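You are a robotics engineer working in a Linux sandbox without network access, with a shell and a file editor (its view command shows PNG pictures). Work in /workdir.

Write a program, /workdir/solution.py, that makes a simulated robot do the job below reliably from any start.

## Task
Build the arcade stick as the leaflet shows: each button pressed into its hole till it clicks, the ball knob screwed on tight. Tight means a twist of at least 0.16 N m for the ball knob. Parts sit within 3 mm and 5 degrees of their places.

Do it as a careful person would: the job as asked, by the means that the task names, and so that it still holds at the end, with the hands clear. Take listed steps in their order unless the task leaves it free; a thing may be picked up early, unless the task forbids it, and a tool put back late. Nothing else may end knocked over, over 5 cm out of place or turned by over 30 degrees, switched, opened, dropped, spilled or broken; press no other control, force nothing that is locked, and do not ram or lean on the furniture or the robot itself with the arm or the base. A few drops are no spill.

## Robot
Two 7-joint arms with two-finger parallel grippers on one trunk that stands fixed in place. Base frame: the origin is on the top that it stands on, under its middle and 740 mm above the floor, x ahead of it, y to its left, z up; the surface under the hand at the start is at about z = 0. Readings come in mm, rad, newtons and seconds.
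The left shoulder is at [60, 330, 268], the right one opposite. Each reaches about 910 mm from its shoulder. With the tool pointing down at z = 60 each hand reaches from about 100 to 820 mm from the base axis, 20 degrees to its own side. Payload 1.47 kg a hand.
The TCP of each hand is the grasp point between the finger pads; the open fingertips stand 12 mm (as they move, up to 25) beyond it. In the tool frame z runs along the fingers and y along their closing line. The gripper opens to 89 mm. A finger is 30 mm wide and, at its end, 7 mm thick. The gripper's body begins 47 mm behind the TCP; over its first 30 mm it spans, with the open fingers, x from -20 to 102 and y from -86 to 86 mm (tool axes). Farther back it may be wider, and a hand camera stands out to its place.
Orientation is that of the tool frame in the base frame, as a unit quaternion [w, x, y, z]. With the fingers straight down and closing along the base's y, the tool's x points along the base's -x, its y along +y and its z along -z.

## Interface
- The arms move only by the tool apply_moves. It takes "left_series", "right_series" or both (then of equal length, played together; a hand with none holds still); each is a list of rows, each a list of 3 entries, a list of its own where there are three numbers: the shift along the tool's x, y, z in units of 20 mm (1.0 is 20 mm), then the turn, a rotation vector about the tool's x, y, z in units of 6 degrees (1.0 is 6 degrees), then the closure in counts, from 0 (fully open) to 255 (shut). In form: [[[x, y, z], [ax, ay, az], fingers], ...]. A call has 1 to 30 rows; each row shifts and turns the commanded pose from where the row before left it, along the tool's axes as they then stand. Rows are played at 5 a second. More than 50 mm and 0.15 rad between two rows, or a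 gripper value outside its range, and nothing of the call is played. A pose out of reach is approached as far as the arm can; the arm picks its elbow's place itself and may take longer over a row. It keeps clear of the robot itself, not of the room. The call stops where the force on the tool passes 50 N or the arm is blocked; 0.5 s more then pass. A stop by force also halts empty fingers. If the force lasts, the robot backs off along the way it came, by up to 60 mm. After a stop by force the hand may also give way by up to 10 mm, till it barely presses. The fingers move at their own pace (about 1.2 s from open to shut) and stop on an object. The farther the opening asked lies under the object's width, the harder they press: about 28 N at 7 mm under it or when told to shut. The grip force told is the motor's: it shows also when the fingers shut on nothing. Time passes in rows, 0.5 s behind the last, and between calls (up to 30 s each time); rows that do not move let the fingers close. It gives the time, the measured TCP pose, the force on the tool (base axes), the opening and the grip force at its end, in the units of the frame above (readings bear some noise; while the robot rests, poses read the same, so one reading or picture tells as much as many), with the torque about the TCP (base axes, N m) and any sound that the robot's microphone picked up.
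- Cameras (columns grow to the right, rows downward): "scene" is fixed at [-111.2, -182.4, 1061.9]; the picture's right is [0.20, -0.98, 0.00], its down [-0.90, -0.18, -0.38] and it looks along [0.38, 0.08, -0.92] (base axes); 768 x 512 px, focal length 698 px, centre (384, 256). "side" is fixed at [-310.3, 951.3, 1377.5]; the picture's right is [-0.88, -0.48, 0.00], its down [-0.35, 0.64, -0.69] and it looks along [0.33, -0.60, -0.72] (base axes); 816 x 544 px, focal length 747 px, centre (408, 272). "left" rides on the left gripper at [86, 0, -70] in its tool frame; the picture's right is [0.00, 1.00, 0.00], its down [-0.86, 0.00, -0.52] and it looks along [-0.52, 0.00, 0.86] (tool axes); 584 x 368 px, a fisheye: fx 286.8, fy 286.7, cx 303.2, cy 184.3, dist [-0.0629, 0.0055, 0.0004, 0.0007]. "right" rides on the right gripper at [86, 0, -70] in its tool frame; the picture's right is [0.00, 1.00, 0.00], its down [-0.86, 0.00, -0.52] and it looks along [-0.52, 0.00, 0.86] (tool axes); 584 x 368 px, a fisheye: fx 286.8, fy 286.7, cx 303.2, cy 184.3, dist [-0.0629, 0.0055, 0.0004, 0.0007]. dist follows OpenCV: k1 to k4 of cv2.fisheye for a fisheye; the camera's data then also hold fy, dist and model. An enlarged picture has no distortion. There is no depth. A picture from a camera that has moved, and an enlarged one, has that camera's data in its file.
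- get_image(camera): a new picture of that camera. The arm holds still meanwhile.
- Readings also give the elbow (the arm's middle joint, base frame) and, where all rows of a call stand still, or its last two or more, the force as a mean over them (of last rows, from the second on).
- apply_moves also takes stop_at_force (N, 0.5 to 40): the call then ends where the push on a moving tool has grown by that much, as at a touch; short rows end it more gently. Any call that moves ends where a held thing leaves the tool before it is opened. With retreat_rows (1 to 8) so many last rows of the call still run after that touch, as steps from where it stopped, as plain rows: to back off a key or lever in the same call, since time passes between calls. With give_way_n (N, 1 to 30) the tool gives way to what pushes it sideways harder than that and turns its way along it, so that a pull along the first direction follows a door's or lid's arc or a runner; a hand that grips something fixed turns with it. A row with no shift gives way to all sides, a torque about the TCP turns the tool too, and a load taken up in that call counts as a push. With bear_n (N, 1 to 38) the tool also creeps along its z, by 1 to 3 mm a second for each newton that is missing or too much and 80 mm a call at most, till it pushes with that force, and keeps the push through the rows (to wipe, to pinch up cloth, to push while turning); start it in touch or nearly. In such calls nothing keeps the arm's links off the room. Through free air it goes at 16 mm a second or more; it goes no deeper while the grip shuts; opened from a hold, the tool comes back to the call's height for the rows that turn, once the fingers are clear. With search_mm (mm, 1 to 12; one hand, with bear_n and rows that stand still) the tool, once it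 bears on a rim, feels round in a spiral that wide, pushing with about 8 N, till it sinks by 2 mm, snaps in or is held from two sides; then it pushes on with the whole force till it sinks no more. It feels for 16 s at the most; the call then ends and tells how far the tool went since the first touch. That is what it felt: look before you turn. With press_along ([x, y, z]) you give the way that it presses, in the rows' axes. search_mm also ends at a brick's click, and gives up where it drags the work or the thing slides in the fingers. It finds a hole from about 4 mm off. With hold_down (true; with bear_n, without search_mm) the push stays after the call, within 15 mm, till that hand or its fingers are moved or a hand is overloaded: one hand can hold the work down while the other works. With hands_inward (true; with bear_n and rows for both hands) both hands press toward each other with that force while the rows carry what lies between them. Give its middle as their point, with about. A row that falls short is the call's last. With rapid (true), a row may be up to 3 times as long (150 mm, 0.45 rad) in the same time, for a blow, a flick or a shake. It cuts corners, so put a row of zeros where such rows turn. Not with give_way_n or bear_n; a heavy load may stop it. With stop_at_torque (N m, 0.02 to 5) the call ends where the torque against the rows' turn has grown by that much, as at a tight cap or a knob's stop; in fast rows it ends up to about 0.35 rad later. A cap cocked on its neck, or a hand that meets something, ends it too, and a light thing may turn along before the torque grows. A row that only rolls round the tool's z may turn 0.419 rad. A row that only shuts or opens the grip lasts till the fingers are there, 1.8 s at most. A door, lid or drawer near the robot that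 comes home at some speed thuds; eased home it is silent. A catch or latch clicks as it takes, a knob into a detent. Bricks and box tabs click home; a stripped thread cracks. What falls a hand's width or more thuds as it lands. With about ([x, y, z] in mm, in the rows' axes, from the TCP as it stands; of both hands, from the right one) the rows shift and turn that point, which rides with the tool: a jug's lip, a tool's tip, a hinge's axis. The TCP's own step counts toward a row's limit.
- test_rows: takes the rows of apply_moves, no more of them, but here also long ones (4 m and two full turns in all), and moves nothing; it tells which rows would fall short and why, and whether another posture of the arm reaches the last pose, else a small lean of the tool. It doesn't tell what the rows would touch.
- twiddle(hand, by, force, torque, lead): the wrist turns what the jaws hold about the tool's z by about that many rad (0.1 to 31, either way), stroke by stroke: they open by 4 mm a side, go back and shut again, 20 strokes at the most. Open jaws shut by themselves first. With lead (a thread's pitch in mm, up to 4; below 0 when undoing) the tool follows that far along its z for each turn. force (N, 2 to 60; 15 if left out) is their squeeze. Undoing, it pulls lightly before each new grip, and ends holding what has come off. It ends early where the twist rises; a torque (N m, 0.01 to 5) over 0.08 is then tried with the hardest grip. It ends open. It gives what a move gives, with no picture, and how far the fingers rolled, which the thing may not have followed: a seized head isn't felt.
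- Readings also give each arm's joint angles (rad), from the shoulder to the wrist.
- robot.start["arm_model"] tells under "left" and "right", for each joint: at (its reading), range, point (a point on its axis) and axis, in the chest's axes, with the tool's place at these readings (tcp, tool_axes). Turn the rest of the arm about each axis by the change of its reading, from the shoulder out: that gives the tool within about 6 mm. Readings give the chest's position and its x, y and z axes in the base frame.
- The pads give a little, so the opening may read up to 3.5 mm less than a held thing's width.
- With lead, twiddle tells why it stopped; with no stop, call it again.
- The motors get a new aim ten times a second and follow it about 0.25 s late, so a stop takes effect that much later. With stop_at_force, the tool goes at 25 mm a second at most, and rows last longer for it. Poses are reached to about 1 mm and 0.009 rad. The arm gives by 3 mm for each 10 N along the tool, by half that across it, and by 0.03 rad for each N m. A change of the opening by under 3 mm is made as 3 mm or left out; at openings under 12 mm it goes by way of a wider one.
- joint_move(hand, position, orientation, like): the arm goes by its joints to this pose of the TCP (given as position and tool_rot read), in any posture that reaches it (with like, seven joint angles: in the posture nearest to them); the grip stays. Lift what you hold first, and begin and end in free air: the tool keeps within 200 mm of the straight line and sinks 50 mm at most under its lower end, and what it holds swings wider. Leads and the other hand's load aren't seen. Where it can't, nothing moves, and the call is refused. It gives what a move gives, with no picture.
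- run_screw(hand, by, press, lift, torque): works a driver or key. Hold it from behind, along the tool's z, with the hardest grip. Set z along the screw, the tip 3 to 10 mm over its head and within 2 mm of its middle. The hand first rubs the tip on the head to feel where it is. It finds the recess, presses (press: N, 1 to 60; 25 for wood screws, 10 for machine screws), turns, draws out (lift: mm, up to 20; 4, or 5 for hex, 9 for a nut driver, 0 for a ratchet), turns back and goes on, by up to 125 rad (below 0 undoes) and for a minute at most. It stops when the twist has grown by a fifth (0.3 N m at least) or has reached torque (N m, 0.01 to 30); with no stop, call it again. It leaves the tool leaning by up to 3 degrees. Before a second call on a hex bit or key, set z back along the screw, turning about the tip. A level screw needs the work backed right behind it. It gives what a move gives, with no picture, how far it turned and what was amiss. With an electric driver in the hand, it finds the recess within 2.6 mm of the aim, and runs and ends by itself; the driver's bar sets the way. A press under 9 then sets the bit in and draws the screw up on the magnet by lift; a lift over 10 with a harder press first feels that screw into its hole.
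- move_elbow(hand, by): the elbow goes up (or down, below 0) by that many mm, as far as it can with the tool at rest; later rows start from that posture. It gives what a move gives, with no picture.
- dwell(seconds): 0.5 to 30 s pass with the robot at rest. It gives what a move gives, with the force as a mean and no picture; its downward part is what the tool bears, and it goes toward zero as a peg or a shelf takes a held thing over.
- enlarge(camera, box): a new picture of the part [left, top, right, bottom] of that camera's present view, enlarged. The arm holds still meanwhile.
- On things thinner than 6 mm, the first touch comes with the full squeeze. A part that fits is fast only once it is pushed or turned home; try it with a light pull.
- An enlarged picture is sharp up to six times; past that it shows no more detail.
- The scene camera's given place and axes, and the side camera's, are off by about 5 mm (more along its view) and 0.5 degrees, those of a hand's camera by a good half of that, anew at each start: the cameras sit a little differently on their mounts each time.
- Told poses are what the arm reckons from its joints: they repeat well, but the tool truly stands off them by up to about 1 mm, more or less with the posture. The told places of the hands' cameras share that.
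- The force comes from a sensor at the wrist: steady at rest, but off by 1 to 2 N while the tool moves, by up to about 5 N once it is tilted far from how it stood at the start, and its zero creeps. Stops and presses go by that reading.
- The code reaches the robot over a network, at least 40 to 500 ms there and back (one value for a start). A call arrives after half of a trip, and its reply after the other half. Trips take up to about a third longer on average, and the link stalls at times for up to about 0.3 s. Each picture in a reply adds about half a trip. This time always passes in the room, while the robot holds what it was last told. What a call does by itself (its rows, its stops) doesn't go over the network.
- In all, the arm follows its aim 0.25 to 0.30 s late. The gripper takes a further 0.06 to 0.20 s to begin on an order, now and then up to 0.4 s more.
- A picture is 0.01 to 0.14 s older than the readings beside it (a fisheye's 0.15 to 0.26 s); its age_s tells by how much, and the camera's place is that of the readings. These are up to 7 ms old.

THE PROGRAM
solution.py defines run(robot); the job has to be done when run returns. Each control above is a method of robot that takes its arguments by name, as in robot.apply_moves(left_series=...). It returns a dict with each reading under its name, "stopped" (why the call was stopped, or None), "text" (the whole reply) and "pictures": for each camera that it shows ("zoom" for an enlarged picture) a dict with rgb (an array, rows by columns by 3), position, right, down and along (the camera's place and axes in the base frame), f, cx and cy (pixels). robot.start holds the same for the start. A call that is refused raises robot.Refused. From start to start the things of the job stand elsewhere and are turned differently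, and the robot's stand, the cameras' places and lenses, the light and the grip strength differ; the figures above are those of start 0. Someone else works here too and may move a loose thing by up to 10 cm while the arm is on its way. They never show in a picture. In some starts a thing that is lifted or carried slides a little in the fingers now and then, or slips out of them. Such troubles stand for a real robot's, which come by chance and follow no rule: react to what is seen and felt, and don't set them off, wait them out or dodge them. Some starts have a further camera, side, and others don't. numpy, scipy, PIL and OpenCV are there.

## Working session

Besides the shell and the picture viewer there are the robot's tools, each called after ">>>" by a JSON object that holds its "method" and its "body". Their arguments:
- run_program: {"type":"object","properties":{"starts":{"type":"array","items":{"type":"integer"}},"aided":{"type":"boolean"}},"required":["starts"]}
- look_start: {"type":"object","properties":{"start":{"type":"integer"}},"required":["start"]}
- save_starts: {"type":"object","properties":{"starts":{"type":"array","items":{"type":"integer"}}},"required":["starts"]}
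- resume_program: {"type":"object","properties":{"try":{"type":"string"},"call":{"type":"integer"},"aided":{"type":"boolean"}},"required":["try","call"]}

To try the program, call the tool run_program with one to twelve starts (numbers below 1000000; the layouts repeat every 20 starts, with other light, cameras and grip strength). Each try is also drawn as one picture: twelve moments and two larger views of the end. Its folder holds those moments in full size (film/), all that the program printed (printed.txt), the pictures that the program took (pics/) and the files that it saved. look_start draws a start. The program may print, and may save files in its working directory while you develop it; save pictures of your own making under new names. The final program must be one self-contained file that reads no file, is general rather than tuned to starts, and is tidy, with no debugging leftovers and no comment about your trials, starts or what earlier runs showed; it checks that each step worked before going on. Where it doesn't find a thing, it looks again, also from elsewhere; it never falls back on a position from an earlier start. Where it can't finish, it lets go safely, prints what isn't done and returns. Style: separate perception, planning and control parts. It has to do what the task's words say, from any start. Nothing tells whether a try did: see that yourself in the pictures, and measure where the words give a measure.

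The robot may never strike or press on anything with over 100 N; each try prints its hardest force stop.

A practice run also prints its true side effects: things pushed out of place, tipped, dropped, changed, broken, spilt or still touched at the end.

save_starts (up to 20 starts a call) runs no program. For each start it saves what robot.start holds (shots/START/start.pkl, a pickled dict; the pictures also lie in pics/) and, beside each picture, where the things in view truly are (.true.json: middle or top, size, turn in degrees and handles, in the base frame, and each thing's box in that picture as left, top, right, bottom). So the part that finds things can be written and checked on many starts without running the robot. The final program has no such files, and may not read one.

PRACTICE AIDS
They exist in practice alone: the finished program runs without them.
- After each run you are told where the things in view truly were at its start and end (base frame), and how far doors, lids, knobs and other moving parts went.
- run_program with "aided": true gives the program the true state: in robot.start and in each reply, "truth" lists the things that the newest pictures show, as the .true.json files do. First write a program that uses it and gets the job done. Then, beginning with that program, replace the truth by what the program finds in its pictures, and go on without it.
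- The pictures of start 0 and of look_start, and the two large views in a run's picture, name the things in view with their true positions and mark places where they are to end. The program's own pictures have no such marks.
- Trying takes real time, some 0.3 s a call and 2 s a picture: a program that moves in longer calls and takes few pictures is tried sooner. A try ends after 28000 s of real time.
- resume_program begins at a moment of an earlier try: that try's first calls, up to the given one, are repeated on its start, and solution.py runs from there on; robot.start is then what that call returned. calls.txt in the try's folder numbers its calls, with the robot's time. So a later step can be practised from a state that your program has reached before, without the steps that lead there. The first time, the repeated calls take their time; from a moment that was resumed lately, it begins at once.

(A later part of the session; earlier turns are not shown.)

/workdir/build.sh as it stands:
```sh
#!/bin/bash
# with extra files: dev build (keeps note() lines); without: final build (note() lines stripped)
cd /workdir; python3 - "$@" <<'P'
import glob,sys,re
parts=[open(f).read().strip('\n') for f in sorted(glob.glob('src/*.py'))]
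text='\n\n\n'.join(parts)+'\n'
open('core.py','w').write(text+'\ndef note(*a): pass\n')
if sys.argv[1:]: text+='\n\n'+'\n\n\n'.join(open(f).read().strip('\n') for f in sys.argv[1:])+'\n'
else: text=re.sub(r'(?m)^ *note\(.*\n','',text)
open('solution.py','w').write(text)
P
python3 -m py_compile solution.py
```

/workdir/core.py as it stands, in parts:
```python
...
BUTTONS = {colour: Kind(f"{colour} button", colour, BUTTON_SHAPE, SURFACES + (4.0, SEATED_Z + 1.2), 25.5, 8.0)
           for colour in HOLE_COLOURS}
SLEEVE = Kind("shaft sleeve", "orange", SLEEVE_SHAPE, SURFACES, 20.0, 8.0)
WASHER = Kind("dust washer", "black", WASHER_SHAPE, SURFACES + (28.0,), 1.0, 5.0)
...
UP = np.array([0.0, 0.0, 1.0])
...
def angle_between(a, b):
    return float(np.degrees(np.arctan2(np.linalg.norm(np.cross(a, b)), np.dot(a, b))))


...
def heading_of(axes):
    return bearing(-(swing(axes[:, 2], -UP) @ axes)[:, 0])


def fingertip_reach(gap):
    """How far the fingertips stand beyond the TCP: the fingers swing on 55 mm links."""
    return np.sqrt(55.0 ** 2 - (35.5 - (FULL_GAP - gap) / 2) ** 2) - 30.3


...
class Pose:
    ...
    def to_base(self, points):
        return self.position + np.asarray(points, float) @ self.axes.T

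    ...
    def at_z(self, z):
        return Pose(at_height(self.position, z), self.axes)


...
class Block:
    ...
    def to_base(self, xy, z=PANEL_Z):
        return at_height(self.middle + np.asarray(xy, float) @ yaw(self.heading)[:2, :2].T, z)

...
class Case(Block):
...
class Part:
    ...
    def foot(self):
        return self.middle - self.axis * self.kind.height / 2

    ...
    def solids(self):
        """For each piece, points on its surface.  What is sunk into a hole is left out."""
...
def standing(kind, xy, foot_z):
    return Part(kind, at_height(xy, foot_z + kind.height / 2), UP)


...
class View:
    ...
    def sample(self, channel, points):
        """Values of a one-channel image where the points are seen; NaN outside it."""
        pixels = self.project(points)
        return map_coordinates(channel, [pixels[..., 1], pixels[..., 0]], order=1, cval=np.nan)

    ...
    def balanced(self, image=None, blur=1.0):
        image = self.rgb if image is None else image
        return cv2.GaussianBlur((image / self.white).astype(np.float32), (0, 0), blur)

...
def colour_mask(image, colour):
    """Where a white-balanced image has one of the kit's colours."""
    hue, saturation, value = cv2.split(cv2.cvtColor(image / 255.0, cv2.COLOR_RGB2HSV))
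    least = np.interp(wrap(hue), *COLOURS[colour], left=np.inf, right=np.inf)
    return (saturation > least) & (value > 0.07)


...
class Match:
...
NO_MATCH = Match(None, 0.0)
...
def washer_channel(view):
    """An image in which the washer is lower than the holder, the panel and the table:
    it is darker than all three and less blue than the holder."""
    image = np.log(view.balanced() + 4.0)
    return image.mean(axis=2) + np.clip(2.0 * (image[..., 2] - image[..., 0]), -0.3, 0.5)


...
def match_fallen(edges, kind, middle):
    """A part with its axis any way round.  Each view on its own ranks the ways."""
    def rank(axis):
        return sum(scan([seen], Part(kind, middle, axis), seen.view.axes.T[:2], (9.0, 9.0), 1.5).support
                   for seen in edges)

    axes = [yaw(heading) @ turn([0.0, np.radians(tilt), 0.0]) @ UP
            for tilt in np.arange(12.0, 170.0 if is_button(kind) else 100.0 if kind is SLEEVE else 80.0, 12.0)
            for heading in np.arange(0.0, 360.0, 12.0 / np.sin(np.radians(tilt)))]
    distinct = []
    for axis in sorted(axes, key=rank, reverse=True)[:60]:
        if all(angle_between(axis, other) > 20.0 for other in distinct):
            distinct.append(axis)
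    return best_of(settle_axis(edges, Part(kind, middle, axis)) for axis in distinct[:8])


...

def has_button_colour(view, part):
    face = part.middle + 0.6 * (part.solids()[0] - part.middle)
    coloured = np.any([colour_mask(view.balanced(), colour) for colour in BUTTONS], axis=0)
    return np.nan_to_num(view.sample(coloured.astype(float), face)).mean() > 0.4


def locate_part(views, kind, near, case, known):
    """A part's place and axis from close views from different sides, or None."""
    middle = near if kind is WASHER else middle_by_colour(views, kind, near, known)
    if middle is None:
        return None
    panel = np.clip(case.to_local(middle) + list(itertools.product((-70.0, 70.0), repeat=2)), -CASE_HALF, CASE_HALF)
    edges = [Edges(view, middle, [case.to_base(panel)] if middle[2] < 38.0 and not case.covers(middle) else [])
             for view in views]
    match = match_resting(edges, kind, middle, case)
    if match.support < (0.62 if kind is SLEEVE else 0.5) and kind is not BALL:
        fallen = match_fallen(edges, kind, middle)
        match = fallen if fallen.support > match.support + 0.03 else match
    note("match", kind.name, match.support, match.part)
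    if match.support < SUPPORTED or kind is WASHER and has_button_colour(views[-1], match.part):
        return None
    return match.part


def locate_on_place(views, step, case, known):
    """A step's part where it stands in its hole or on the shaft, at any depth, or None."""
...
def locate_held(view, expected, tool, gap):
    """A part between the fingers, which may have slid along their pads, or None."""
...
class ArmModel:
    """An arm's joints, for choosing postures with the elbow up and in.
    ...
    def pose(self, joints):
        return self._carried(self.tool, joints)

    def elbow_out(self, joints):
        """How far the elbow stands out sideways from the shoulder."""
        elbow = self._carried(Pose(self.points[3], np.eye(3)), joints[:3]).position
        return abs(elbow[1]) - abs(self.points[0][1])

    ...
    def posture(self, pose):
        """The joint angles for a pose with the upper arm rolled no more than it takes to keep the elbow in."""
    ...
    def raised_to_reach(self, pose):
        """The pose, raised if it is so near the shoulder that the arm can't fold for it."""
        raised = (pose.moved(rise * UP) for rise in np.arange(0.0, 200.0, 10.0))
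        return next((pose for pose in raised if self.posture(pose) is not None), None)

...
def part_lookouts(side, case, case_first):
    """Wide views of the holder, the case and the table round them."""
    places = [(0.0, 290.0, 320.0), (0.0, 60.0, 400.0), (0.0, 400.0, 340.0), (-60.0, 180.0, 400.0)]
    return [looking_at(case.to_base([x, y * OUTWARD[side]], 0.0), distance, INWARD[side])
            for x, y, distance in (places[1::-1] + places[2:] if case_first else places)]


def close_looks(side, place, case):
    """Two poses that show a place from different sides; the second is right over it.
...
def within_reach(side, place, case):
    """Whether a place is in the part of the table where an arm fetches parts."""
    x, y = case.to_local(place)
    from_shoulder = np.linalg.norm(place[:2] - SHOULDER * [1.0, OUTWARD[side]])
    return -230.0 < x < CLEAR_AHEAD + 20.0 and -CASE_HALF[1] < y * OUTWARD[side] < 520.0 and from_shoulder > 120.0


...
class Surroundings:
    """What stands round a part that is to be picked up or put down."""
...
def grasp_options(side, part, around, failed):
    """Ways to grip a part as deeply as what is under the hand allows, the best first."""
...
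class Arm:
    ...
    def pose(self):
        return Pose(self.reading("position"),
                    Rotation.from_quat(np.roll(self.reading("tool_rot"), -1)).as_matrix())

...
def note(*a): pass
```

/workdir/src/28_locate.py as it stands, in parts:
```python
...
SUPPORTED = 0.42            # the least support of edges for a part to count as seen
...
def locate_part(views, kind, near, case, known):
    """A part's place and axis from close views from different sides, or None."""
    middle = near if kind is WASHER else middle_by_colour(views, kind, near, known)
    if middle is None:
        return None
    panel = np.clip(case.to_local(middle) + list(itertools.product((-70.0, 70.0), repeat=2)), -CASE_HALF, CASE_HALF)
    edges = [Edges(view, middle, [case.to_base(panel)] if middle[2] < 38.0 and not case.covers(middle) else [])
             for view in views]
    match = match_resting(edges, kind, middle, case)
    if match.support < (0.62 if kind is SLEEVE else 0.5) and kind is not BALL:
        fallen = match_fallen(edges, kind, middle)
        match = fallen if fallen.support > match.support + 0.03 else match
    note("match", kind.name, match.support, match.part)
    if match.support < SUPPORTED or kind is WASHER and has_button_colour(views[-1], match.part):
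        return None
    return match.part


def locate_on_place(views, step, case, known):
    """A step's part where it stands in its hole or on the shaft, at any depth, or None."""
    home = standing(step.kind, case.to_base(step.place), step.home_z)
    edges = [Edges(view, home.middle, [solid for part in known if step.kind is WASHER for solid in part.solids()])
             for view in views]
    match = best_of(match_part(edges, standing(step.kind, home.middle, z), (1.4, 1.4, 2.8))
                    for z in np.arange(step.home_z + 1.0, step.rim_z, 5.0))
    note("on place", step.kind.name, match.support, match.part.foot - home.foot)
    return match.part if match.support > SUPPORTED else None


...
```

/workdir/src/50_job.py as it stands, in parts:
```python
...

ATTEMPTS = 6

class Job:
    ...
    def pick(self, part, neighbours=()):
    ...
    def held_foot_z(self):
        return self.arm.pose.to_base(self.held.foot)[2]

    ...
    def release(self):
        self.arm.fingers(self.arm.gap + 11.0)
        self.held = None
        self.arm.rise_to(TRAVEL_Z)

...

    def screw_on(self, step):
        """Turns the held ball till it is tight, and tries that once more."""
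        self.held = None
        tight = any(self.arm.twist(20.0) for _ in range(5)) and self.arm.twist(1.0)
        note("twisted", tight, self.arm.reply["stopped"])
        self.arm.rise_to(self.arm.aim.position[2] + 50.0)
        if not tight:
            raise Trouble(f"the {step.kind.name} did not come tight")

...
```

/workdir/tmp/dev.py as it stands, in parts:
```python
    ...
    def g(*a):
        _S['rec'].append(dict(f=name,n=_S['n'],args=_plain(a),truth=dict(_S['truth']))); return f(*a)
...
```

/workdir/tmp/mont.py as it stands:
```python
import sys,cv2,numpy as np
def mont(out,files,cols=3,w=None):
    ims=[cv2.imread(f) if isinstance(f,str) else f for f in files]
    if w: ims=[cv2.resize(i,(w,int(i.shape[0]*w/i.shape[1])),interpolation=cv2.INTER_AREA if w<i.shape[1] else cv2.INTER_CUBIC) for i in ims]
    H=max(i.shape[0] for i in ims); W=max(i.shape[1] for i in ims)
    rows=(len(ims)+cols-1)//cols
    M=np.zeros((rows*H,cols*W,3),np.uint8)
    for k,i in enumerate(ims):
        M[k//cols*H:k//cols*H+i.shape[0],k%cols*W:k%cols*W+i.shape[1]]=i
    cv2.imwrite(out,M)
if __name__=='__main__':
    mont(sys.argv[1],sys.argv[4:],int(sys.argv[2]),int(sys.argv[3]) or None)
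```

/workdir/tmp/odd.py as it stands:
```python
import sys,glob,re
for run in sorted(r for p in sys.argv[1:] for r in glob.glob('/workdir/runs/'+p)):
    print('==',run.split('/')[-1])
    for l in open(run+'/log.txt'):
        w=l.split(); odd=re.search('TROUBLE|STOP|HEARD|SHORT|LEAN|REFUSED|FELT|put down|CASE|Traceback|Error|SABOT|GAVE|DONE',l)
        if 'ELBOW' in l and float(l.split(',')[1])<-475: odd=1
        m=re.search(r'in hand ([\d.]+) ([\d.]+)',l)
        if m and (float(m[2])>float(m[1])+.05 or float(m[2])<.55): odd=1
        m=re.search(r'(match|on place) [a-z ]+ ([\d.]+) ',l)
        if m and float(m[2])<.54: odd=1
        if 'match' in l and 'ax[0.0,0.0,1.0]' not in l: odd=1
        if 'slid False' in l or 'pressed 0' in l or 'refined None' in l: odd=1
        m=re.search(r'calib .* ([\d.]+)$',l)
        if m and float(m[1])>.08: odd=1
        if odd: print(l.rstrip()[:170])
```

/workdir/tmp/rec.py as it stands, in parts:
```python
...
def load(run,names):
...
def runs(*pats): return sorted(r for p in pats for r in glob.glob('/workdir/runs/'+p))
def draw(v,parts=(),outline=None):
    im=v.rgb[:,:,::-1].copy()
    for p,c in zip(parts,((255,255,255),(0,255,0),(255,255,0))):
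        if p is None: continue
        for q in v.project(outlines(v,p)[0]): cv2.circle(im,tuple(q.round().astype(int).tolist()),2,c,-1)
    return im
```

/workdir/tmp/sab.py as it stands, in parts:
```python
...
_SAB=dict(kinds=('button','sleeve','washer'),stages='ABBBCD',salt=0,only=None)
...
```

```bash
cd /workdir; cat > tmp/v15.py <<'E'
from rec import *
import time
np.set_printoptions(precision=2,suppress=True,linewidth=170)
s=pickle.load(open('shots/15/start.pkl','rb'))
side='right'; m=ArmModel(s,side); case=Case(np.array([282.,110]),0.)
around=Surroundings(case,[],[])
def path_out(a,b): return max(m.elbow_out(j) for j in np.linspace(a,b,15))
look=m.posture(m.raised_to_reach(part_lookouts(side,case,False)[0]))
for x in (100,130,160,190,220,260,320,400):
  row=[]
  for y in (-100,-150,-200,-250,-300,-350,-400):
    part=standing(BUTTONS['red'],(x,y),0.)
    if not within_reach(side,part.middle,case): row.append('  --            '); continue
    cl=[m.raised_to_reach(p) for p in close_looks(side,part.middle,case)]
    t=time.time(); opts=grasp_options(side,part,around,[])
    n=0;g=None
    for n,o in enumerate(opts):
        if m.posture(o.pose) is not None: g=o;break
    t=time.time()-t
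    if g is None or any(c is None for c in cl): row.append(f'NONE {g is None:d}{sum(c is None for c in cl)} {t:4.1f}s  '); continue
    up=m.raised_to_reach(g.pose.at_z(145))
    js=[look]+[m.posture(c) for c in cl]+[m.posture(up),m.posture(g.pose)]
    row.append(f'{heading_of(g.pose.axes):4.0f}/{angle_between(g.pose.axes[:,2],-UP):2.0f} e{max(path_out(a,b) for a,b in zip(js,js[1:])):4.0f} z{max(c.position[2] for c in cl):3.0f} {t:3.1f}')
  print(x,' | '.join(row))
E
python3 tmp/v15.py
```

```text
100  -90/ 0 e 130 z145 0.5 |  -90/ 8 e 147 z145 0.7 | -105/16 e 132 z165 8.1 |   --             |   --             |   --             |   --            
130  -90/ 0 e 104 z145 0.5 |  -90/ 8 e 118 z145 0.7 | -105/16 e 117 z155 1.8 |   --             |   --             |   --             |   --            
160  -90/ 0 e  96 z145 0.5 |  -90/ 4 e 106 z145 0.6 | -120/12 e  99 z145 1.1 | -105/22 e 100 z165 11.0 |   --             |   --             |  165/22 e  -2 z165 14.1
190  -90/ 0 e  87 z145 0.6 |  -90/ 0 e  92 z145 0.6 | -120/ 8 e  92 z145 0.9 | -120/16 e  96 z155 2.0 | -120/22 e  77 z165 12.3 | -150/22 e  25 z165 12.8 |  165/16 e  -2 z155 2.8
220  -90/ 0 e  92 z145 0.6 |  -90/ 0 e  78 z145 0.6 | -105/ 4 e 100 z145 0.7 | -105/12 e  86 z145 1.2 | -165/12 e  49 z145 1.5 | -150/16 e  12 z145 2.1 | -165/12 e  -2 z145 1.4
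260  -90/ 0 e  62 z145 0.6 |  -90/ 0 e  85 z145 0.5 |  -90/ 0 e  91 z145 0.5 |  -90/ 4 e  81 z145 0.6 | -165/ 4 e  32 z145 0.7 | -120/ 8 e   7 z145 0.7 | -135/ 4 e  -2 z145 0.6
320  -90/ 0 e  83 z145 0.5 |  -90/ 0 e  87 z145 0.5 |  -90/ 0 e  87 z145 0.5 |  -90/ 0 e  95 z145 0.5 |  -90/ 0 e  42 z145 0.5 |  -90/ 0 e  -2 z145 0.5 |  -90/ 0 e  -2 z145 0.5
400   -0/ 0 e  46 z145 0.5 |   -0/ 0 e  48 z145 0.5 |   -0/ 0 e  48 z145 0.5 |   -0/ 0 e  39 z145 0.5 |  -15/ 4 e  17 z145 0.5 |  -15/ 4 e   2 z145 0.5 |   -0/ 0 e  10 z145 0.5
```

```bash
cd /workdir; cat > tmp/v11.py <<'E'
from rec import *
import time,core
from multiprocessing import Pool
cv2.setNumThreads(1)
if os.environ.get("NOFALL"): core.match_fallen=lambda *a:Match(None,0)
KF=os.environ.get('KIND','')
last={}
core.note=lambda *a:last.update(m=a)
def one(run):
    out=[];case=None
    for r in load(run,['locate_part','spot_parts']):
        if r['f']=='spot_parts': case=r['args'][2]; continue
        a=r['args']
        if len(a)==4: views,kind,near,known=a
        else: views,kind,near,case,known=a
        if KF not in kind.name: continue
        key=kind.name.split()[0] if 'button' in kind.name else kind.name
        T=[t for t in r['truth'].get('T',[]) if key in t[0] and 'holder' not in t[0] and 'plug' not in t[0]]
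        T=min(T,key=lambda t:np.linalg.norm(np.array(t[1])-near),default=('none',[0,0,0],0))
        t=time.time(); last.clear()
        p=locate_part(views,kind,near,case,known)
        s=last['m'][2] if last else 0; q=last['m'][3] if last else None
        t=time.time()-t
        d=q.middle-T[1] if q and T[0]!='none' else np.zeros(3)
        tilt=q.tilt if q else -1
        if p is None or np.linalg.norm(d)>2.4 or s<.47 or abs(tilt-T[2])>5 or T[2]>5:
            out.append(('odd',f"{r['run']} {r['n']} {kind.name} {near.round()} true {T[1]} {T[2]} err {d.round(1)} tilt {round(tilt)} s {s:.2f} ok {p is not None} t {t:.1f}",[draw(v,[q]) for v in views]))
        else: out.append((kind.name+str(round(p.foot[2]/4)*4),(*d,s,t)))
    return out
res={}; ims=[]
with Pool(os.cpu_count()) as pool:
  for out in pool.map(one,runs(*sys.argv[1:]),1):
    for o in out:
        if o[0]=='odd': print(o[1]); ims+=o[2]
        else: res.setdefault(o[0],[]).append(o[1])
for k,v in sorted(res.items()):
    v=np.array(v); print(k,len(v),'mean',v.mean(axis=0).round(2),'sd',v.std(axis=0).round(2),'min score',v[:,3].min().round(2))
if ims: mont('/workdir/tmp/m1.png',ims[:24],6,300)
E
nproc; time KIND=washer python3 tmp/v11.py '019*' '020*' '021*' '017*' | cut -c1-200 | tail -30
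```

```text
2
dust washer28 25 mean [-0.14  0.17  0.    0.61  0.71] sd [0.6  0.42 0.   0.04 0.04] min score 0.54
real	0m20.492s
user	0m36.497s
sys	0m2.477s
```

```bash
cd /workdir; cat > tmp/v16.py <<'E'
from rec import *
import time,core
from multiprocessing import Pool
cv2.setNumThreads(1)
last={}
core.note=lambda *a:last.update(m=a)
KF=os.environ.get('KIND','')
def one(run):
    out=[]
    for r in load(run,['locate_held','locate_on_place']):
        a=r['args']; k=a[1].kind
        if KF not in k.name: continue
        if r['f']=='locate_held':
            p=locate_held(*a); m=last['m']; out.append(('held '+k.name,r['run'],r['n'],m[1],m[2],*m[3]))
        else:
            p=locate_on_place(*a); m=last['m']; out.append(('place '+k.name,r['run'],r['n'],m[2],0,*m[3]))
    return out
with Pool(2) as pool: R=sum(pool.map(one,runs(*sys.argv[1:]),1),[])
for key in sorted({r[0] for r in R}):
    v=np.array([r[3:] for r in R if r[0]==key]); print(key,len(v),'mean',v.mean(0).round(2),'sd',v.std(0).round(2),'min',v.min(0).round(2),'max',v.max(0).round(2))
E
time KIND=washer python3 tmp/v16.py '019*' '020*' '021*'; time python3 tmp/v11.py '023*' | cut -c1-220 | tail -50
```

```text
held dust washer 17 mean [ 0.74  0.74  0.65  0.05 -1.21] sd [0.03 0.03 0.23 0.43 0.38] min [ 0.68  0.7   0.25 -0.7  -2.15] max [ 0.79  0.79  1.    0.7  -0.75]
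place dust washer 18 mean [ 0.71  0.    0.07 -0.17  1.21] sd [0.14 0.   0.73 0.75 4.11] min [ 0.14  0.   -0.95 -0.95 -0.2 ] max [ 0.8  0.   2.4  2.4 18.1]
023_start5 2068 dust washer [ 354. -143.   24.] true [333.0, 236.0, 30.0] 28 err [   5.3 -392.2  -10.2] tilt 66 s 0.68 ok True t 2.5
023_start5 2074 dust washer [ 219. -143.   24.] true [333.0, 236.0, 30.0] 28 err [-100.7 -392.8   -9.9] tilt 63 s 0.72 ok True t 2.2
023_start5 2080 dust washer [ 269. -145.   24.] true [333.0, 236.0, 30.0] 28 err [ -68.8 -393.7  -12.7] tilt 63 s 0.81 ok True t 2.1
023_start5 2089 dust washer [278.  -3.  54.] true [333.0, 236.0, 30.0] 28 err [ -61.3 -260.9   23. ] tilt 0 s 0.34 ok False t 2.0
023_start5 2095 dust washer [ 355. -229.   24.] true [333.0, 236.0, 30.0] 28 err [  22.2 -467.3    3.3] tilt 50 s 0.40 ok False t 2.3
023_start5 2101 dust washer [295. -15.  54.] true [333.0, 236.0, 30.0] 28 err [ -60.9 -260.7   23. ] tilt 0 s 0.33 ok False t 2.0
023_start5 2110 dust washer [ 199. -561.   24.] true [333.0, 236.0, 30.0] 28 err [-131.5 -807.5  -18.6] tilt 61 s 0.49 ok True t 2.1
023_start5 2116 dust washer [ 265. -561.   24.] true [333.0, 236.0, 30.0] 28 err [ -58.5 -805.1  -18.2] tilt 69 s 0.69 ok False t 2.1
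023_start5 2125 dust washer [271. -64.  54.] true [333.0, 236.0, 30.0] 28 err [ -61.9 -303.7   21.1] tilt 8 s 0.43 ok False t 2.4
023_start5 2131 dust washer [277.  -2.  54.] true [333.0, 236.0, 30.0] 28 err [ -60.9 -261.3   23. ] tilt 0 s 0.34 ok False t 2.1
023_start5 2137 dust washer [376. -92.  54.] true [333.0, 236.0, 30.0] 28 err [  52.6 -342.7   10.9] tilt 86 s 0.49 ok True t 2.2
023_start5 2158 dust washer [ 349. -145.   24.] true [333.0, 236.0, 30.0] 28 err [   4.5 -390.8   -6.6] tilt 64 s 0.68 ok True t 2.2
023_start5 2164 dust washer [ 325. -146.   24.] true [333.0, 236.0, 30.0] 28 err [  -6.4 -393.7  -14.8] tilt 67 s 0.76 ok True t 2.3
023_start5 2170 dust washer [ 283. -145.   24.] true [333.0, 236.0, 30.0] 28 err [ -37.3 -387.5   -2.2] tilt 68 s 0.78 ok True t 2.3
023_start5 2176 dust washer [ 353. -226.   24.] true [333.0, 236.0, 30.0] 28 err [  22.3 -467.     3.4] tilt 50 s 0.41 ok False t 2.6
023_start5 2185 dust washer [278.  -3.  54.] true [333.0, 236.0, 30.0] 28 err [ -62.1 -261.1   23. ] tilt 0 s 0.33 ok False t 2.3
023_start5 2191 dust washer [296. -14.  54.] true [333.0, 236.0, 30.0] 28 err [ -60.9 -261.9   23. ] tilt 0 s 0.34 ok False t 2.3
023_start5 2200 dust washer [ 196. -563.   24.] true [333.0, 236.0, 30.0] 28 err [-131.1 -806.   -18.8] tilt 65 s 0.51 ok True t 2.4
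023_start5 2206 dust washer [ 264. -602.   24.] true [333.0, 236.0, 30.0] 28 err [ -57.5 -848.3  -15.2] tilt 62 s 0.68 ok False t 2.3
023_start5 2212 dust washer [ 356. -218.   24.] true [333.0, 236.0, 30.0] 28 err [  22.3 -467.5    3. ] tilt 53 s 0.41 ok False t 2.3
023_start5 2221 dust washer [277.  -2.  54.] true [333.0, 236.0, 30.0] 28 err [ -62.4 -261.6   23. ] tilt 0 s 0.33 ok False t 2.2
023_start5 2227 dust washer [270. -66.  54.] true [333.0, 236.0, 30.0] 28 err [ -61.2 -305.    19. ] tilt 9 s 0.43 ok False t 2.5
023_start5 2233 dust washer [376. -92.  54.] true [333.0, 236.0, 30.0] 28 err [  52.8 -340.5   11.1] tilt 86 s 0.48 ok True t 2.3
023_start5 2244 dust washer [348. 230.  24.] true [333.0, 236.0, 30.0] 28 err [  3.7  -7.2 -20.2] tilt 65 s 0.24 ok False t 2.5
023_start5 2250 dust washer [232. 489.  24.] true [333.0, 236.0, 30.0] 28 err [-104.1  251.4  -19. ] tilt 67 s 0.65 ok False t 2.6
023_start5 2256 dust washer [365. 220.  24.] true [333.0, 236.0, 30.0] 28 err [ 34.9 -23.1  -4. ] tilt 66 s 0.28 ok False t 2.5
023_start5 2265 dust washer [334. 234.  24.] true [333.0, 236.0, 30.0] 28 err [-0.4  0.5  0.9] tilt 31 s 0.51 ok True t 2.7
023_start5 2271 dust washer [270. -65.  54.] true [333.0, 236.0, 30.0] 28 err [ -60.7 -298.7   14. ] tilt 61 s 0.42 ok False t 2.9
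023_start5 2277 dust washer [278.  -2.  54.] true [333.0, 236.0, 30.0] 28 err [ -37.1 -227.    23. ] tilt 0 s 0.37 ok False t 2.7
023_start5 2286 dust washer [232. 536.  24.] true [333.0, 236.0, 30.0] 28 err [-104.5  311.6   -2.9] tilt 62 s 0.66 ok False t 2.9
023_start5 2292 dust washer [232. 493.  24.] true [333.0, 236.0, 30.0] 28 err [-107.7  251.6  -20.9] tilt 70 s 0.65 ok False t 2.8
023_start5 2298 dust washer [259. 545.  24.] true [333.0, 236.0, 30.0] 28 err [-57.4 302.7 -15.1] tilt 67 s 0.74 ok False t 2.6
023_start5 2304 dust washer [373. 608.  24.] true [333.0, 236.0, 30.0] 28 err [ 47.7 373.9 -20.2] tilt 66 s 0.68 ok False t 2.5
023_start5 2313 dust washer [271. -66.  54.] true [333.0, 236.0, 30.0] 28 err [ -60.7 -297.5   12.5] tilt 61 s 0.43 ok False t 2.8
023_start5 2319 dust washer [278.  -3.  54.] true [333.0, 236.0, 30.0] 28 err [ -37.1 -226.8   23. ] tilt 0 s 0.37 ok False t 2.4
blue button0 3 mean [0.17 0.15 0.   0.66 0.81] sd [0.43 0.47 0.   0.02 0.08] min score 0.64
blue button4 2 mean [-0.43  0.12  0.    0.59  0.84] sd [0.17 0.47 0.   0.01 0.03] min score 0.58
blue button52 1 mean [0.03 0.09 0.   0.59 0.8 ] sd [0. 0. 0. 0. 0.] min score 0.59
dust washer28 1 mean [ 0.02 -0.55  0.    0.57  0.83] sd [0. 0. 0. 0. 0.] min score 0.57
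dust washer52 5 mean [-0.16 -0.66  0.    0.69  0.81] sd [0.24 0.29 0.   0.02 0.02] min score 0.65
green button0 2 mean [0.24 0.06 0.   0.59 0.73] sd [0.01 0.23 0.   0.01 0.01] min score 0.58
green button4 4 mean [ 0.14 -0.31  0.    0.57  0.81] sd [0.27 0.32 0.   0.03 0.05] min score 0.53
green button52 1 mean [-0.3  -0.74  0.    0.61  0.74] sd [0. 0. 0. 0. 0.] min score 0.61
red button4 7 mean [0.14 0.01 0.   0.63 0.77] sd [0.31 0.4  0.   0.01 0.03] min score 0.61
red button52 2 mean [-0.03  0.11  0.    0.61  0.71] sd [0.35 0.17 0.   0.01 0.03] min score 0.6
shaft sleeve20 3 mean [-0.48 -0.61  0.5   0.72  0.13] sd [0.23 0.49 0.   0.03 0.01] min score 0.68
shaft sleeve52 1 mean [0.08 0.32 0.5  0.74 0.14] sd [0. 0. 0. 0. 0.] min score 0.74
yellow button0 1 mean [ 0.38 -0.14  0.    0.58  0.75] sd [0. 0. 0. 0. 0.] min score 0.58
yellow button4 6 mean [ 0.32 -0.17  0.    0.7   0.76] sd [0.34 0.41 0.   0.01 0.05] min score 0.67
yellow button52 2 mean [-0.43  0.12  0.    0.61  0.73] sd [0.12 0.41 0.   0.01 0.03] min score 0.61
real	0m6.298s
user	0m11.221s
sys	0m0.698s

real	9m9.569s
user	10m33.321s
sys	0m29.065s
```

```bash
cd /workdir; python3 - <<'E'
import re
p='src/28_locate.py'; s=open(p).read()
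s=s.replace('''def has_button_colour(view, part):
    face = part.middle + 0.6 * (part.solids()[0] - part.middle)
    coloured = np.any([colour_mask(view.balanced(), colour) for colour in BUTTONS], axis=0)
    return np.nan_to_num(view.sample(coloured.astype(float), face)).mean() > 0.4


''','')
s=s.replace("kind is WASHER and has_button_colour(views[-1], match.part):","kind is WASHER and not any(shows_washer(view, match.part) for view in views):")
s=s.replace("100.0 if kind is SLEEVE else 80.0","100.0 if kind is SLEEVE else 50.0")
open(p,'w').write(s)
p='src/26_washer.py'; s=open(p).read()
s+='''

def shows_washer(view, part):
    """Whether a colourless ring is seen where a washer is thought to be, darker than most of what is round it."""
    rim = part.solids()[0] - part.middle
    face, outside = (view.sample(washer_channel(view), part.middle + share * rim) for share in (0.75, 1.2))
    coloured = np.any([colour_mask(view.balanced(), colour) for colour in BUTTONS], axis=0).astype(float)
    note("washer", np.mean(outside - face > 0.1), np.nanmean(view.sample(coloured, part.middle + 0.6 * rim)), angle_between(part.axis, view.origin - part.middle))
    return (angle_between(part.axis, view.origin - part.middle) < 65.0 and np.mean(outside - face > 0.1) > 0.6
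            and np.nanmean(view.sample(coloured, part.middle + 0.6 * rim)) < 0.4)
'''
open(p,'w').write(s)
E
./build.sh tmp/dev.py
cat > tmp/v17.py <<'E'
from rec import *
import core,time
from multiprocessing import Pool
cv2.setNumThreads(1)
last=[]
core.note=lambda *a:last.append(a)
def one(run):
    out=[];seen=[]
    for r in load(run,['locate_part','spot_parts']):
        if r['f']=='spot_parts': case=r['args'][2]; continue
        a=r['args']
        if len(a)==4: views,kind,near,known=a
        else: views,kind,near,case,known=a
        if kind is not WASHER or any(np.linalg.norm(near-o)<15 for o in seen): continue
        if not within_reach('left',near,case) and not within_reach('right',near,case): continue
        seen.append(near)
        T=[t for t in r['truth'].get('T',[]) if 'washer' in t[0]]
        last.clear(); p=locate_part(views,kind,near,case,known); m=last[0]; last.clear()
        for v in views: shows_washer(v,m[3])
        true=T and np.linalg.norm(m[3].middle-T[0][1])<4
        out.append(f"{r['run']} {r['n']} {near.round()} {'TRUE' if true else 'none' if not T else 'false'} {T[0][2] if T else ''} ok={p is not None:d} s={m[2]:.2f} tilt {m[3].tilt:.0f} "+str([np.round(l[1:],2).tolist() for l in last]))
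    return out
with Pool(2) as pool:
    for o in pool.map(one,runs(*sys.argv[1:]),1): print('\n'.join(o))
E
time python3 tmp/v17.py '023*' '021*' 2>&1 | cut -c1-150
```

```text
021_start20 527 [339. 132.  24.] none  ok=1 s=0.60 tilt 0 [[0.86, 0.0, 32.1], [0.86, 0.0, 24.23]]
021_start21 530 [339. 281.  24.] none  ok=1 s=0.62 tilt 0 [[0.83, 0.0, 33.14], [0.74, 0.0, 25.34]]
021_start23 526 [344. 277.  24.] none  ok=1 s=0.64 tilt 0 [[0.85, 0.0, 33.37], [0.76, 0.0, 25.14]]
021_start24 545 [339. 280.  24.] none  ok=1 s=0.64 tilt 0 [[0.83, 0.0, 32.82], [0.75, 0.0, 24.69]]
021_start25 528 [339. 229.  24.] none  ok=1 s=0.58 tilt 0 [[0.78, 0.0, 34.02], [0.74, 0.0, 25.6]]
021_start26 517 [341. 230.  24.] none  ok=1 s=0.59 tilt 0 [[0.85, 0.0, 33.31], [0.74, 0.0, 25.12]]
021_start27 569 [341. 127.  24.] none  ok=1 s=0.58 tilt 0 [[0.82, 0.0, 33.61], [0.78, 0.0, 26.85]]
021_start28 512 [339. 229.  24.] none  ok=1 s=0.56 tilt 0 [[0.86, 0.0, 32.51], [0.75, 0.0, 25.47]]
021_start29 556 [338. 179.  24.] none  ok=1 s=0.60 tilt 0 [[0.92, 0.0, 32.74], [0.76, 0.0, 25.58]]
021_start32 512 [339. 223.  24.] none  ok=1 s=0.58 tilt 0 [[0.81, 0.0, 33.02], [0.74, 0.0, 25.18]]
023_start0 1342 [338. 132.  24.] TRUE 0 ok=1 s=0.57 tilt 0 [[0.85, 0.0, 32.85], [0.85, 0.0, 23.88]]
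023_start0 1384 [303.  45.  54.] TRUE 0 ok=1 s=0.65 tilt 0 [[0.32, 0.0, 35.6], [0.69, 0.0, 26.79]]

023_start5 1465 [348. 229.  24.] TRUE 28 ok=1 s=0.53 tilt 30 [[0.78, 0.0, 46.96], [0.69, 0.0, 54.99]]
023_start5 1471 [366. 222.  24.] false 28 ok=0 s=0.28 tilt 66 [[0.11, 0.0, 89.62], [0.17, 0.0, 67.67]]
023_start5 1486 [278.  -2.  54.] false 28 ok=0 s=0.37 tilt 0 [[0.89, 0.52, 36.71], [0.9, 0.97, 32.15]]
023_start5 1492 [271. -65.  54.] false 28 ok=0 s=0.44 tilt 59 [[0.54, 0.35, 44.16], [0.79, 0.88, 31.4]]
023_start5 1507 [232. 493.  24.] false 28 ok=0 s=0.44 tilt 66 [[0.1, 0.69, 91.1], [0.01, 0.81, 90.2]]
023_start5 1606 [194. 229.  24.] false 28 ok=0 s=0.24 tilt 61 [[0.25, 0.0, 89.89], [0.22, 0.0, 88.81]]
023_start5 1612 [201. 495.  24.] false 28 ok=0 s=0.55 tilt 65 [[0.68, 0.27, 87.63], [0.61, 0.31, 88.08]]
023_start5 1726 [377. -71.  54.] false 28 ok=0 s=0.28 tilt 18 [[0.0, 0.0, 46.26], [0.0, 0.0, 44.63]]
023_start5 1737 [ 275. -145.   24.] false 28 ok=0 s=0.77 tilt 64 [[0.0, 0.0, 90.34], [0.08, 0.0, 90.23]]
023_start5 1743 [ 354. -226.   24.] false 28 ok=0 s=0.41 tilt 50 [[0.93, 0.0, 23.51], [0.81, 0.0, 25.36]]
023_start5 1749 [ 223. -145.   24.] false 28 ok=0 s=0.63 tilt 63 [[0.33, 0.0, 89.07], [0.25, 0.0, 89.56]]
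023_start5 1755 [ 347. -145.   24.] false 28 ok=0 s=0.82 tilt 65 [[0.12, 0.0, 90.65], [0.04, 0.0, 90.71]]
023_start5 1794 [271. -28.  54.] false 28 ok=0 s=0.43 tilt 14 [[0.97, 0.97, 43.45], [1.0, 1.0, 41.12]]
023_start5 1800 [377. -92.  54.] false 28 ok=0 s=0.28 tilt 58 [[0.0, 0.0, 88.22], [0.29, 0.0, 61.32]]
023_start5 1827 [ 241. -144.   24.] false 28 ok=0 s=0.77 tilt 66 [[0.0, 0.0, 91.96], [0.01, 0.0, 91.92]]
023_start5 1854 [295. -14.  54.] false 28 ok=0 s=0.33 tilt 0 [[0.89, 1.0, 41.7], [0.9, 1.0, 31.29]]
023_start5 2164 [ 325. -146.   24.] false 28 ok=0 s=0.75 tilt 66 [[0.25, 0.0, 92.07], [0.19, 0.0, 91.8]]
real	1m6.380s
user	1m17.721s
sys	0m3.509s
```

```bash
cd /workdir; python3 - <<'E'
p='src/28_locate.py'; s=open(p).read()
old=s[s.index('        match = fallen if'):s.index('def locate_on_place')]
new='''        match = fallen if fallen.support > match.support + 0.03 else match
        if kind is WASHER and not any(shows_washer(view, match.part) for view in views):
            match = NO_MATCH
    note("match", kind.name, match.support, match.part)
    return match.part if match.support > SUPPORTED else None


'''
s=s.replace(old,new); open(p,'w').write(s)
p='src/26_washer.py'; s=open(p).read()
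s=s[:s.index('def shows_washer')]+'''def shows_washer(view, part):
    """Whether a colourless ring is seen where a washer is thought to be,
    darker than its bore and than most of what is round it."""
    rim = part.solids()[0] - part.middle
    bore, face, outside = (view.sample(washer_channel(view), part.middle + share * rim) for share in (0.2, 0.75, 1.2))
    coloured = np.any([colour_mask(view.balanced(), colour) for colour in BUTTONS], axis=0).astype(float)
    note("washer", np.mean(outside - face > 0.1), np.mean(bore - face > 0.1))
    return (angle_between(part.axis, view.origin - part.middle) < 65.0
            and np.mean(outside - face > 0.1) > 0.6 and np.mean(bore - face > 0.1) > 0.4
            and np.mean(view.sample(coloured, part.middle + 0.6 * rim) > 0.5) < 0.4)
'''
open(p,'w').write(s)
p='src/50_job.py'; s=open(p).read()
s=s.replace('''        """Turns the held ball till it is tight, and tries that once more."""
        self.held = None
''','''        """Turns the held ball till it is tight, and tries that once more."""
        self.centre_on(step)
        self.held = None
''')
s=s.replace('''    def screw_on(self, step):''','''    def centre_on(self, step):
        """Takes a new grip of the ball on its thread if the wrist would not turn it about its middle."""
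        arm = self.arm
        ball = standing(step.kind, self.case.to_base(step.place), self.held_foot_z())
        off = self.held.grip_point - [0.0, 0.0, fingertip_reach(arm.gap) - step.kind.overlap]
        note("off centre", off, angle_between(arm.pose.axes[:, 2], -UP))
        if abs(off[0]) > 1.5 or off[2] > 5.0 or angle_between(arm.pose.axes[:, 2], -UP) > 2.0:
            self.release()
            self.pick(ball)

    def screw_on(self, step):''')
open(p,'w').write(s)
E
cat > tmp/s1.py <<'E'
_SAB.update(only=('button','sleeve','washer'))
E
./build.sh tmp/dev.py tmp/sab.py tmp/s1.py; sed -i 's/for v in views: shows_washer(v,m\[3\])/p and [shows_washer(v,p) for v in views]/; s/true=T and np/true=T and p and np/; s/tilt {m\[3\].tilt:.0f}//; s/m=last\[0\]/m=last[-1]/' tmp/v17.py; python3 tmp/v17.py '023_start0' '021_start2[0-4]' | cut -c1-150
```

```text
021_start20 527 [339. 132.  24.] none  ok=1 s=0.60  [[0.86, 1.0], [0.86, 1.0]]
021_start21 530 [339. 281.  24.] none  ok=1 s=0.62  [[0.83, 1.0], [0.74, 1.0]]
021_start23 526 [344. 277.  24.] none  ok=1 s=0.64  [[0.85, 1.0], [0.76, 1.0]]
021_start24 545 [339. 280.  24.] none  ok=1 s=0.64  [[0.83, 1.0], [0.75, 1.0]]
023_start0 1342 [338. 132.  24.] TRUE 0 ok=1 s=0.57  [[0.85, 1.0], [0.85, 1.0]]
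023_start0 1384 [303.  45.  54.] TRUE 0 ok=1 s=0.65  [[0.32, 0.68], [0.69, 1.0]]
```

```bash
cd /workdir; ./build.sh tmp/dev.py
```

```text
(no output)
```

>>> {"method": "run_program", "body": {"starts": [35,30,33], "aided": false}}

```text
start 35: the program ran to its end; ended at 1043 s after 627 calls; force stops 0; side effects: none; picture: runs/024_start35/film.png
truly, at the start (base frame, mm): shaft sleeve middle [337.0, 396.0, 33.0], turned -90.0 degrees; dust washer middle [337.0, 332.0, 29.0], turned -90.0 degrees; green arcade button middle [215.0, 391.0, 20.0], turned -90.0 degrees; red arcade button middle [215.0, 329.0, 20.0], turned -90.0 degrees; yellow arcade button middle [273.0, 391.0, 20.0], turned -90.0 degrees; blue arcade button middle [273.0, 329.0, 20.0], turned -90.0 degrees; yellow arcade button middle [223.0, -101.0, 20.0], turned -91.0 degrees; blue arcade button middle [230.0, -271.0, 16.0], turned -22.0 degrees; red arcade button middle [281.0, -102.0, 20.0], turned -91.0 degrees; green arcade button middle [290.0, -251.0, 16.0], turned -158.0 degrees; ball knob middle [345.0, -134.0, 37.0], turned -91.0 degrees; arcade stick leaflet middle [581.0, -141.0, 133.0], turned -94.0 degrees; sleeve holder middle [277.0, 360.0, 16.0], turned -90.0 degrees; teal t-shirt middle [530.0, 234.0, 46.0], its own corners (two of the hem, then the upper outer ends) [[629.0, 191.0, 2.0], [597.0, 210.0, 2.0], [627.0, 273.0, 31.0], [626.0, 260.0, 4.0]], the middle of its top edge [472.0, 255.0, 79.0], 13% lying open; arcade stick case middle [282.0, 110.0, 45.0], turned -90.0 degrees; ball holder middle [285.0, -133.0, 14.0], turned -91.0 degrees
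truly, at the end (base frame, mm): shaft sleeve middle [281.0, 198.0, 65.0], turned -90.0 degrees; dust washer middle [281.0, 198.0, 53.0], turned -90.0 degrees; green arcade button middle [311.0, 34.0, 44.0], turned -180.0 degrees; red arcade button middle [297.0, 110.0, 44.0], turned -178.0 degrees; yellow arcade button middle [272.0, 73.0, 44.0], turned -40.0 degrees; blue arcade button middle [265.0, -5.0, 44.0], turned -125.0 degrees; yellow arcade button middle [311.0, 73.0, 44.0], turned -89.0 degrees; blue arcade button middle [304.0, -5.0, 44.0], turned 9.0 degrees; red arcade button middle [258.0, 110.0, 44.0], turned -91.0 degrees; green arcade button middle [272.0, 34.0, 44.0], turned -144.0 degrees; ball knob middle [282.0, 198.0, 97.0], turned -90.0 degrees; sleeve holder middle [276.0, 360.0, 16.0], turned -90.0 degrees; blue lead middle [344.0, -495.0, 3.0]; blue jack plug middle [217.0, -473.0, 7.0], turned 94.0 degrees; blue jack plug middle [217.0, -517.0, 7.0], turned -94.0 degrees; green jack plug middle [217.0, 598.0, 7.0], turned -101.0 degrees
The arcade stick is built.

start 30: the program ran to its end; ended at 1012 s after 610 calls; force stops 0; side effects: none; picture: runs/024_start30/film.png
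truly, at the start (base frame, mm): shaft sleeve middle [337.0, 346.0, 33.0], turned -90.0 degrees; dust washer middle [337.0, 282.0, 29.0], turned -90.0 degrees; green arcade button middle [215.0, 341.0, 20.0], turned -90.0 degrees; red arcade button middle [215.0, 279.0, 20.0], turned -90.0 degrees; yellow arcade button middle [273.0, 341.0, 20.0], turned -90.0 degrees; blue arcade button middle [273.0, 279.0, 20.0], turned -90.0 degrees; yellow arcade button middle [241.0, -316.0, 16.0], turned 165.0 degrees; blue arcade button middle [215.0, -221.0, 20.0], turned -90.0 degrees; red arcade button middle [273.0, -159.0, 20.0], turned -90.0 degrees; green arcade button middle [315.0, -324.0, 16.0], turned -28.0 degrees; ball knob middle [337.0, -190.0, 37.0], turned -90.0 degrees; teal t-shirt middle [530.0, 184.0, 46.0], its own corners (two of the hem, then the upper outer ends) [[629.0, 141.0, 2.0], [597.0, 160.0, 2.0], [627.0, 223.0, 31.0], [626.0, 210.0, 4.0]], the middle of its top edge [472.0, 205.0, 79.0], 13% lying open; arcade stick leaflet middle [566.0, -155.0, 133.0], turned -85.0 degrees; arcade stick case middle [282.0, 60.0, 45.0], turned -90.0 degrees; sleeve holder middle [277.0, 310.0, 16.0], turned -90.0 degrees; ball holder middle [277.0, -190.0, 14.0], turned -90.0 degrees
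truly, at the end (base frame, mm): shaft sleeve middle [282.0, 148.0, 65.0], turned -90.0 degrees; dust washer middle [282.0, 148.0, 53.0], turned -90.0 degrees; green arcade button middle [311.0, -16.0, 44.0], turned -153.0 degrees; red arcade button middle [297.0, 60.0, 44.0], turned -135.0 degrees; yellow arcade button middle [272.0, 23.0, 44.0], turned -135.0 degrees; blue arcade button middle [265.0, -55.0, 44.0], turned -90.0 degrees; yellow arcade button middle [311.0, 23.0, 44.0], turned -153.0 degrees; blue arcade button middle [304.0, -55.0, 44.0], turned -81.0 degrees; red arcade button middle [258.0, 60.0, 44.0], turned -90.0 degrees; green arcade button middle [272.0, -16.0, 44.0], turned -25.0 degrees; ball knob middle [282.0, 148.0, 97.0], turned -90.0 degrees; sleeve holder middle [276.0, 310.0, 16.0], turned -90.0 degrees; blue jack plug middle [217.0, -523.0, 7.0], turned 94.0 degrees; blue lead middle [344.0, -545.0, 3.0]; green jack plug middle [217.0, 548.0, 7.0], turned -101.0 degrees; green lead middle [344.0, 570.0, 3.0]
The arcade stick is built.

start 33: the program ran to its end; ended at 1057 s after 603 calls; force stops 0; side effects: none; picture: runs/024_start33/film.png
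truly, at the start (base frame, mm): shaft sleeve middle [337.0, 296.0, 33.0], turned -90.0 degrees; dust washer middle [337.0, 232.0, 29.0], turned -90.0 degrees; green arcade button middle [215.0, 291.0, 20.0], turned -90.0 degrees; red arcade button middle [215.0, 229.0, 20.0], turned -90.0 degrees; yellow arcade button middle [273.0, 291.0, 20.0], turned -90.0 degrees; blue arcade button middle [273.0, 229.0, 20.0], turned -90.0 degrees; yellow arcade button middle [231.0, -360.0, 16.0], turned -172.0 degrees; blue arcade button middle [299.0, -344.0, 16.0], turned 71.0 degrees; red arcade button middle [286.0, -206.0, 20.0], turned -88.0 degrees; green arcade button middle [288.0, -268.0, 20.0], turned -88.0 degrees; ball knob middle [351.0, -236.0, 37.0], turned -88.0 degrees; arcade stick leaflet middle [542.0, -223.0, 133.0], turned -95.0 degrees; ball holder middle [291.0, -237.0, 14.0], turned -88.0 degrees; teal t-shirt middle [530.0, 134.0, 46.0], its own corners (two of the hem, then the upper outer ends) [[629.0, 91.0, 2.0], [597.0, 110.0, 2.0], [627.0, 173.0, 31.0], [626.0, 160.0, 4.0]], the middle of its top edge [472.0, 155.0, 79.0], 13% lying open; arcade stick case middle [282.0, 10.0, 45.0], turned -90.0 degrees; sleeve holder middle [277.0, 260.0, 16.0], turned -90.0 degrees
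truly, at the end (base frame, mm): shaft sleeve middle [282.0, 98.0, 65.0], turned -90.0 degrees; dust washer middle [281.0, 98.0, 53.0], turned -91.0 degrees; green arcade button middle [311.0, -66.0, 44.0], turned -117.0 degrees; red arcade button middle [297.0, 10.0, 44.0], turned -135.0 degrees; yellow arcade button middle [272.0, -27.0, 44.0], turned -135.0 degrees; blue arcade button middle [265.0, -105.0, 44.0], turned -90.0 degrees; yellow arcade button middle [311.0, -27.0, 44.0], turned -116.0 degrees; blue arcade button middle [304.0, -105.0, 44.0], turned 70.0 degrees; red arcade button middle [258.0, 10.0, 44.0], turned -81.0 degrees; green arcade button middle [272.0, -66.0, 44.0], turned -87.0 degrees; ball knob middle [281.0, 98.0, 97.0], turned -86.0 degrees; green jack plug middle [217.0, 498.0, 7.0], turned -101.0 degrees; green lead middle [344.0, 520.0, 3.0]; sleeve holder middle [275.0, 260.0, 16.0], turned -90.0 degrees; green jack plug middle [217.0, 542.0, 7.0], turned -111.0 degrees; ball holder middle [290.0, -237.0, 14.0], turned -88.0 degrees
The arcade stick is built.
```

```bash
cd /workdir; python3 tmp/odd.py '024*' | grep -v DONE | head -40; grep -h "off centre\|twisted" runs/024*/log.txt; grep -h "grasp" runs/024_start35/log.txt; cat > tmp/s1.py <<'E'
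_SAB.update(only=('button','sleeve','washer'))
E
sed -i 's/^ATTEMPTS = 6/ATTEMPTS = 6/' src/50_job.py; echo 'ATTEMPTS=4' >> tmp/s1.py; ./build.sh tmp/dev.py tmp/sab.py tmp/s1.py
```

```text
== 024_start30
#327 446s in hand 0.31 0.62 [1.2,0.25,5.3]
== 024_start33
#304 442s match green button 0.53 green button@[214.2,290.8,4.0]ax[0.0,0.0,1.0]
#514 757s match dust washer 0.51 dust washer@[334.74,233.22,28.0]ax[0.0,0.0,1.0]
== 024_start35
#595 816s off centre [-0.16,0.0,-1.49] 0.0
#599 998s twisted True the twist at the wrist rose to the torque asked for
#588 862s off centre [0.21,-0.0,-1.09] 0.16
#592 1042s twisted True the twist at the wrist rose to the torque asked for
#612 859s off centre [-0.0,-0.0,-1.19] 0.26
#616 1027s twisted True the twist at the wrist rose to the torque asked for
#55 73s grasp [280.67,-102.81,45.6] -90.0 0.0 8.0 -0.0
#110 154s grasp [218.63,328.68,48.8] 180.0 16.0 4.32 20.84
#159 221s grasp [271.95,390.79,45.6] 45.0 0.0 8.0 1.5
#218 302s grasp [222.41,-102.04,45.6] -90.0 0.0 8.0 -0.0
#268 370s grasp [288.85,-251.22,41.6] -105.0 0.0 8.0 0.5
#322 451s grasp [217.23,391.05,48.19] 180.0 12.0 5.12 16.44
#376 528s grasp [272.25,328.16,46.59] 120.0 4.0 6.98 5.51
#432 610s grasp [230.44,-268.74,41.25] -120.0 12.0 8.0 13.0
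#497 701s grasp [335.76,395.38,56.65] 90.0 0.0 8.0 0.0
#539 760s grasp [335.5,331.51,47.78] 90.0 0.0 5.0 0.0
#595 834s grasp [343.08,-134.75,48.05] -90.0 0.0 11.5 0.0
```

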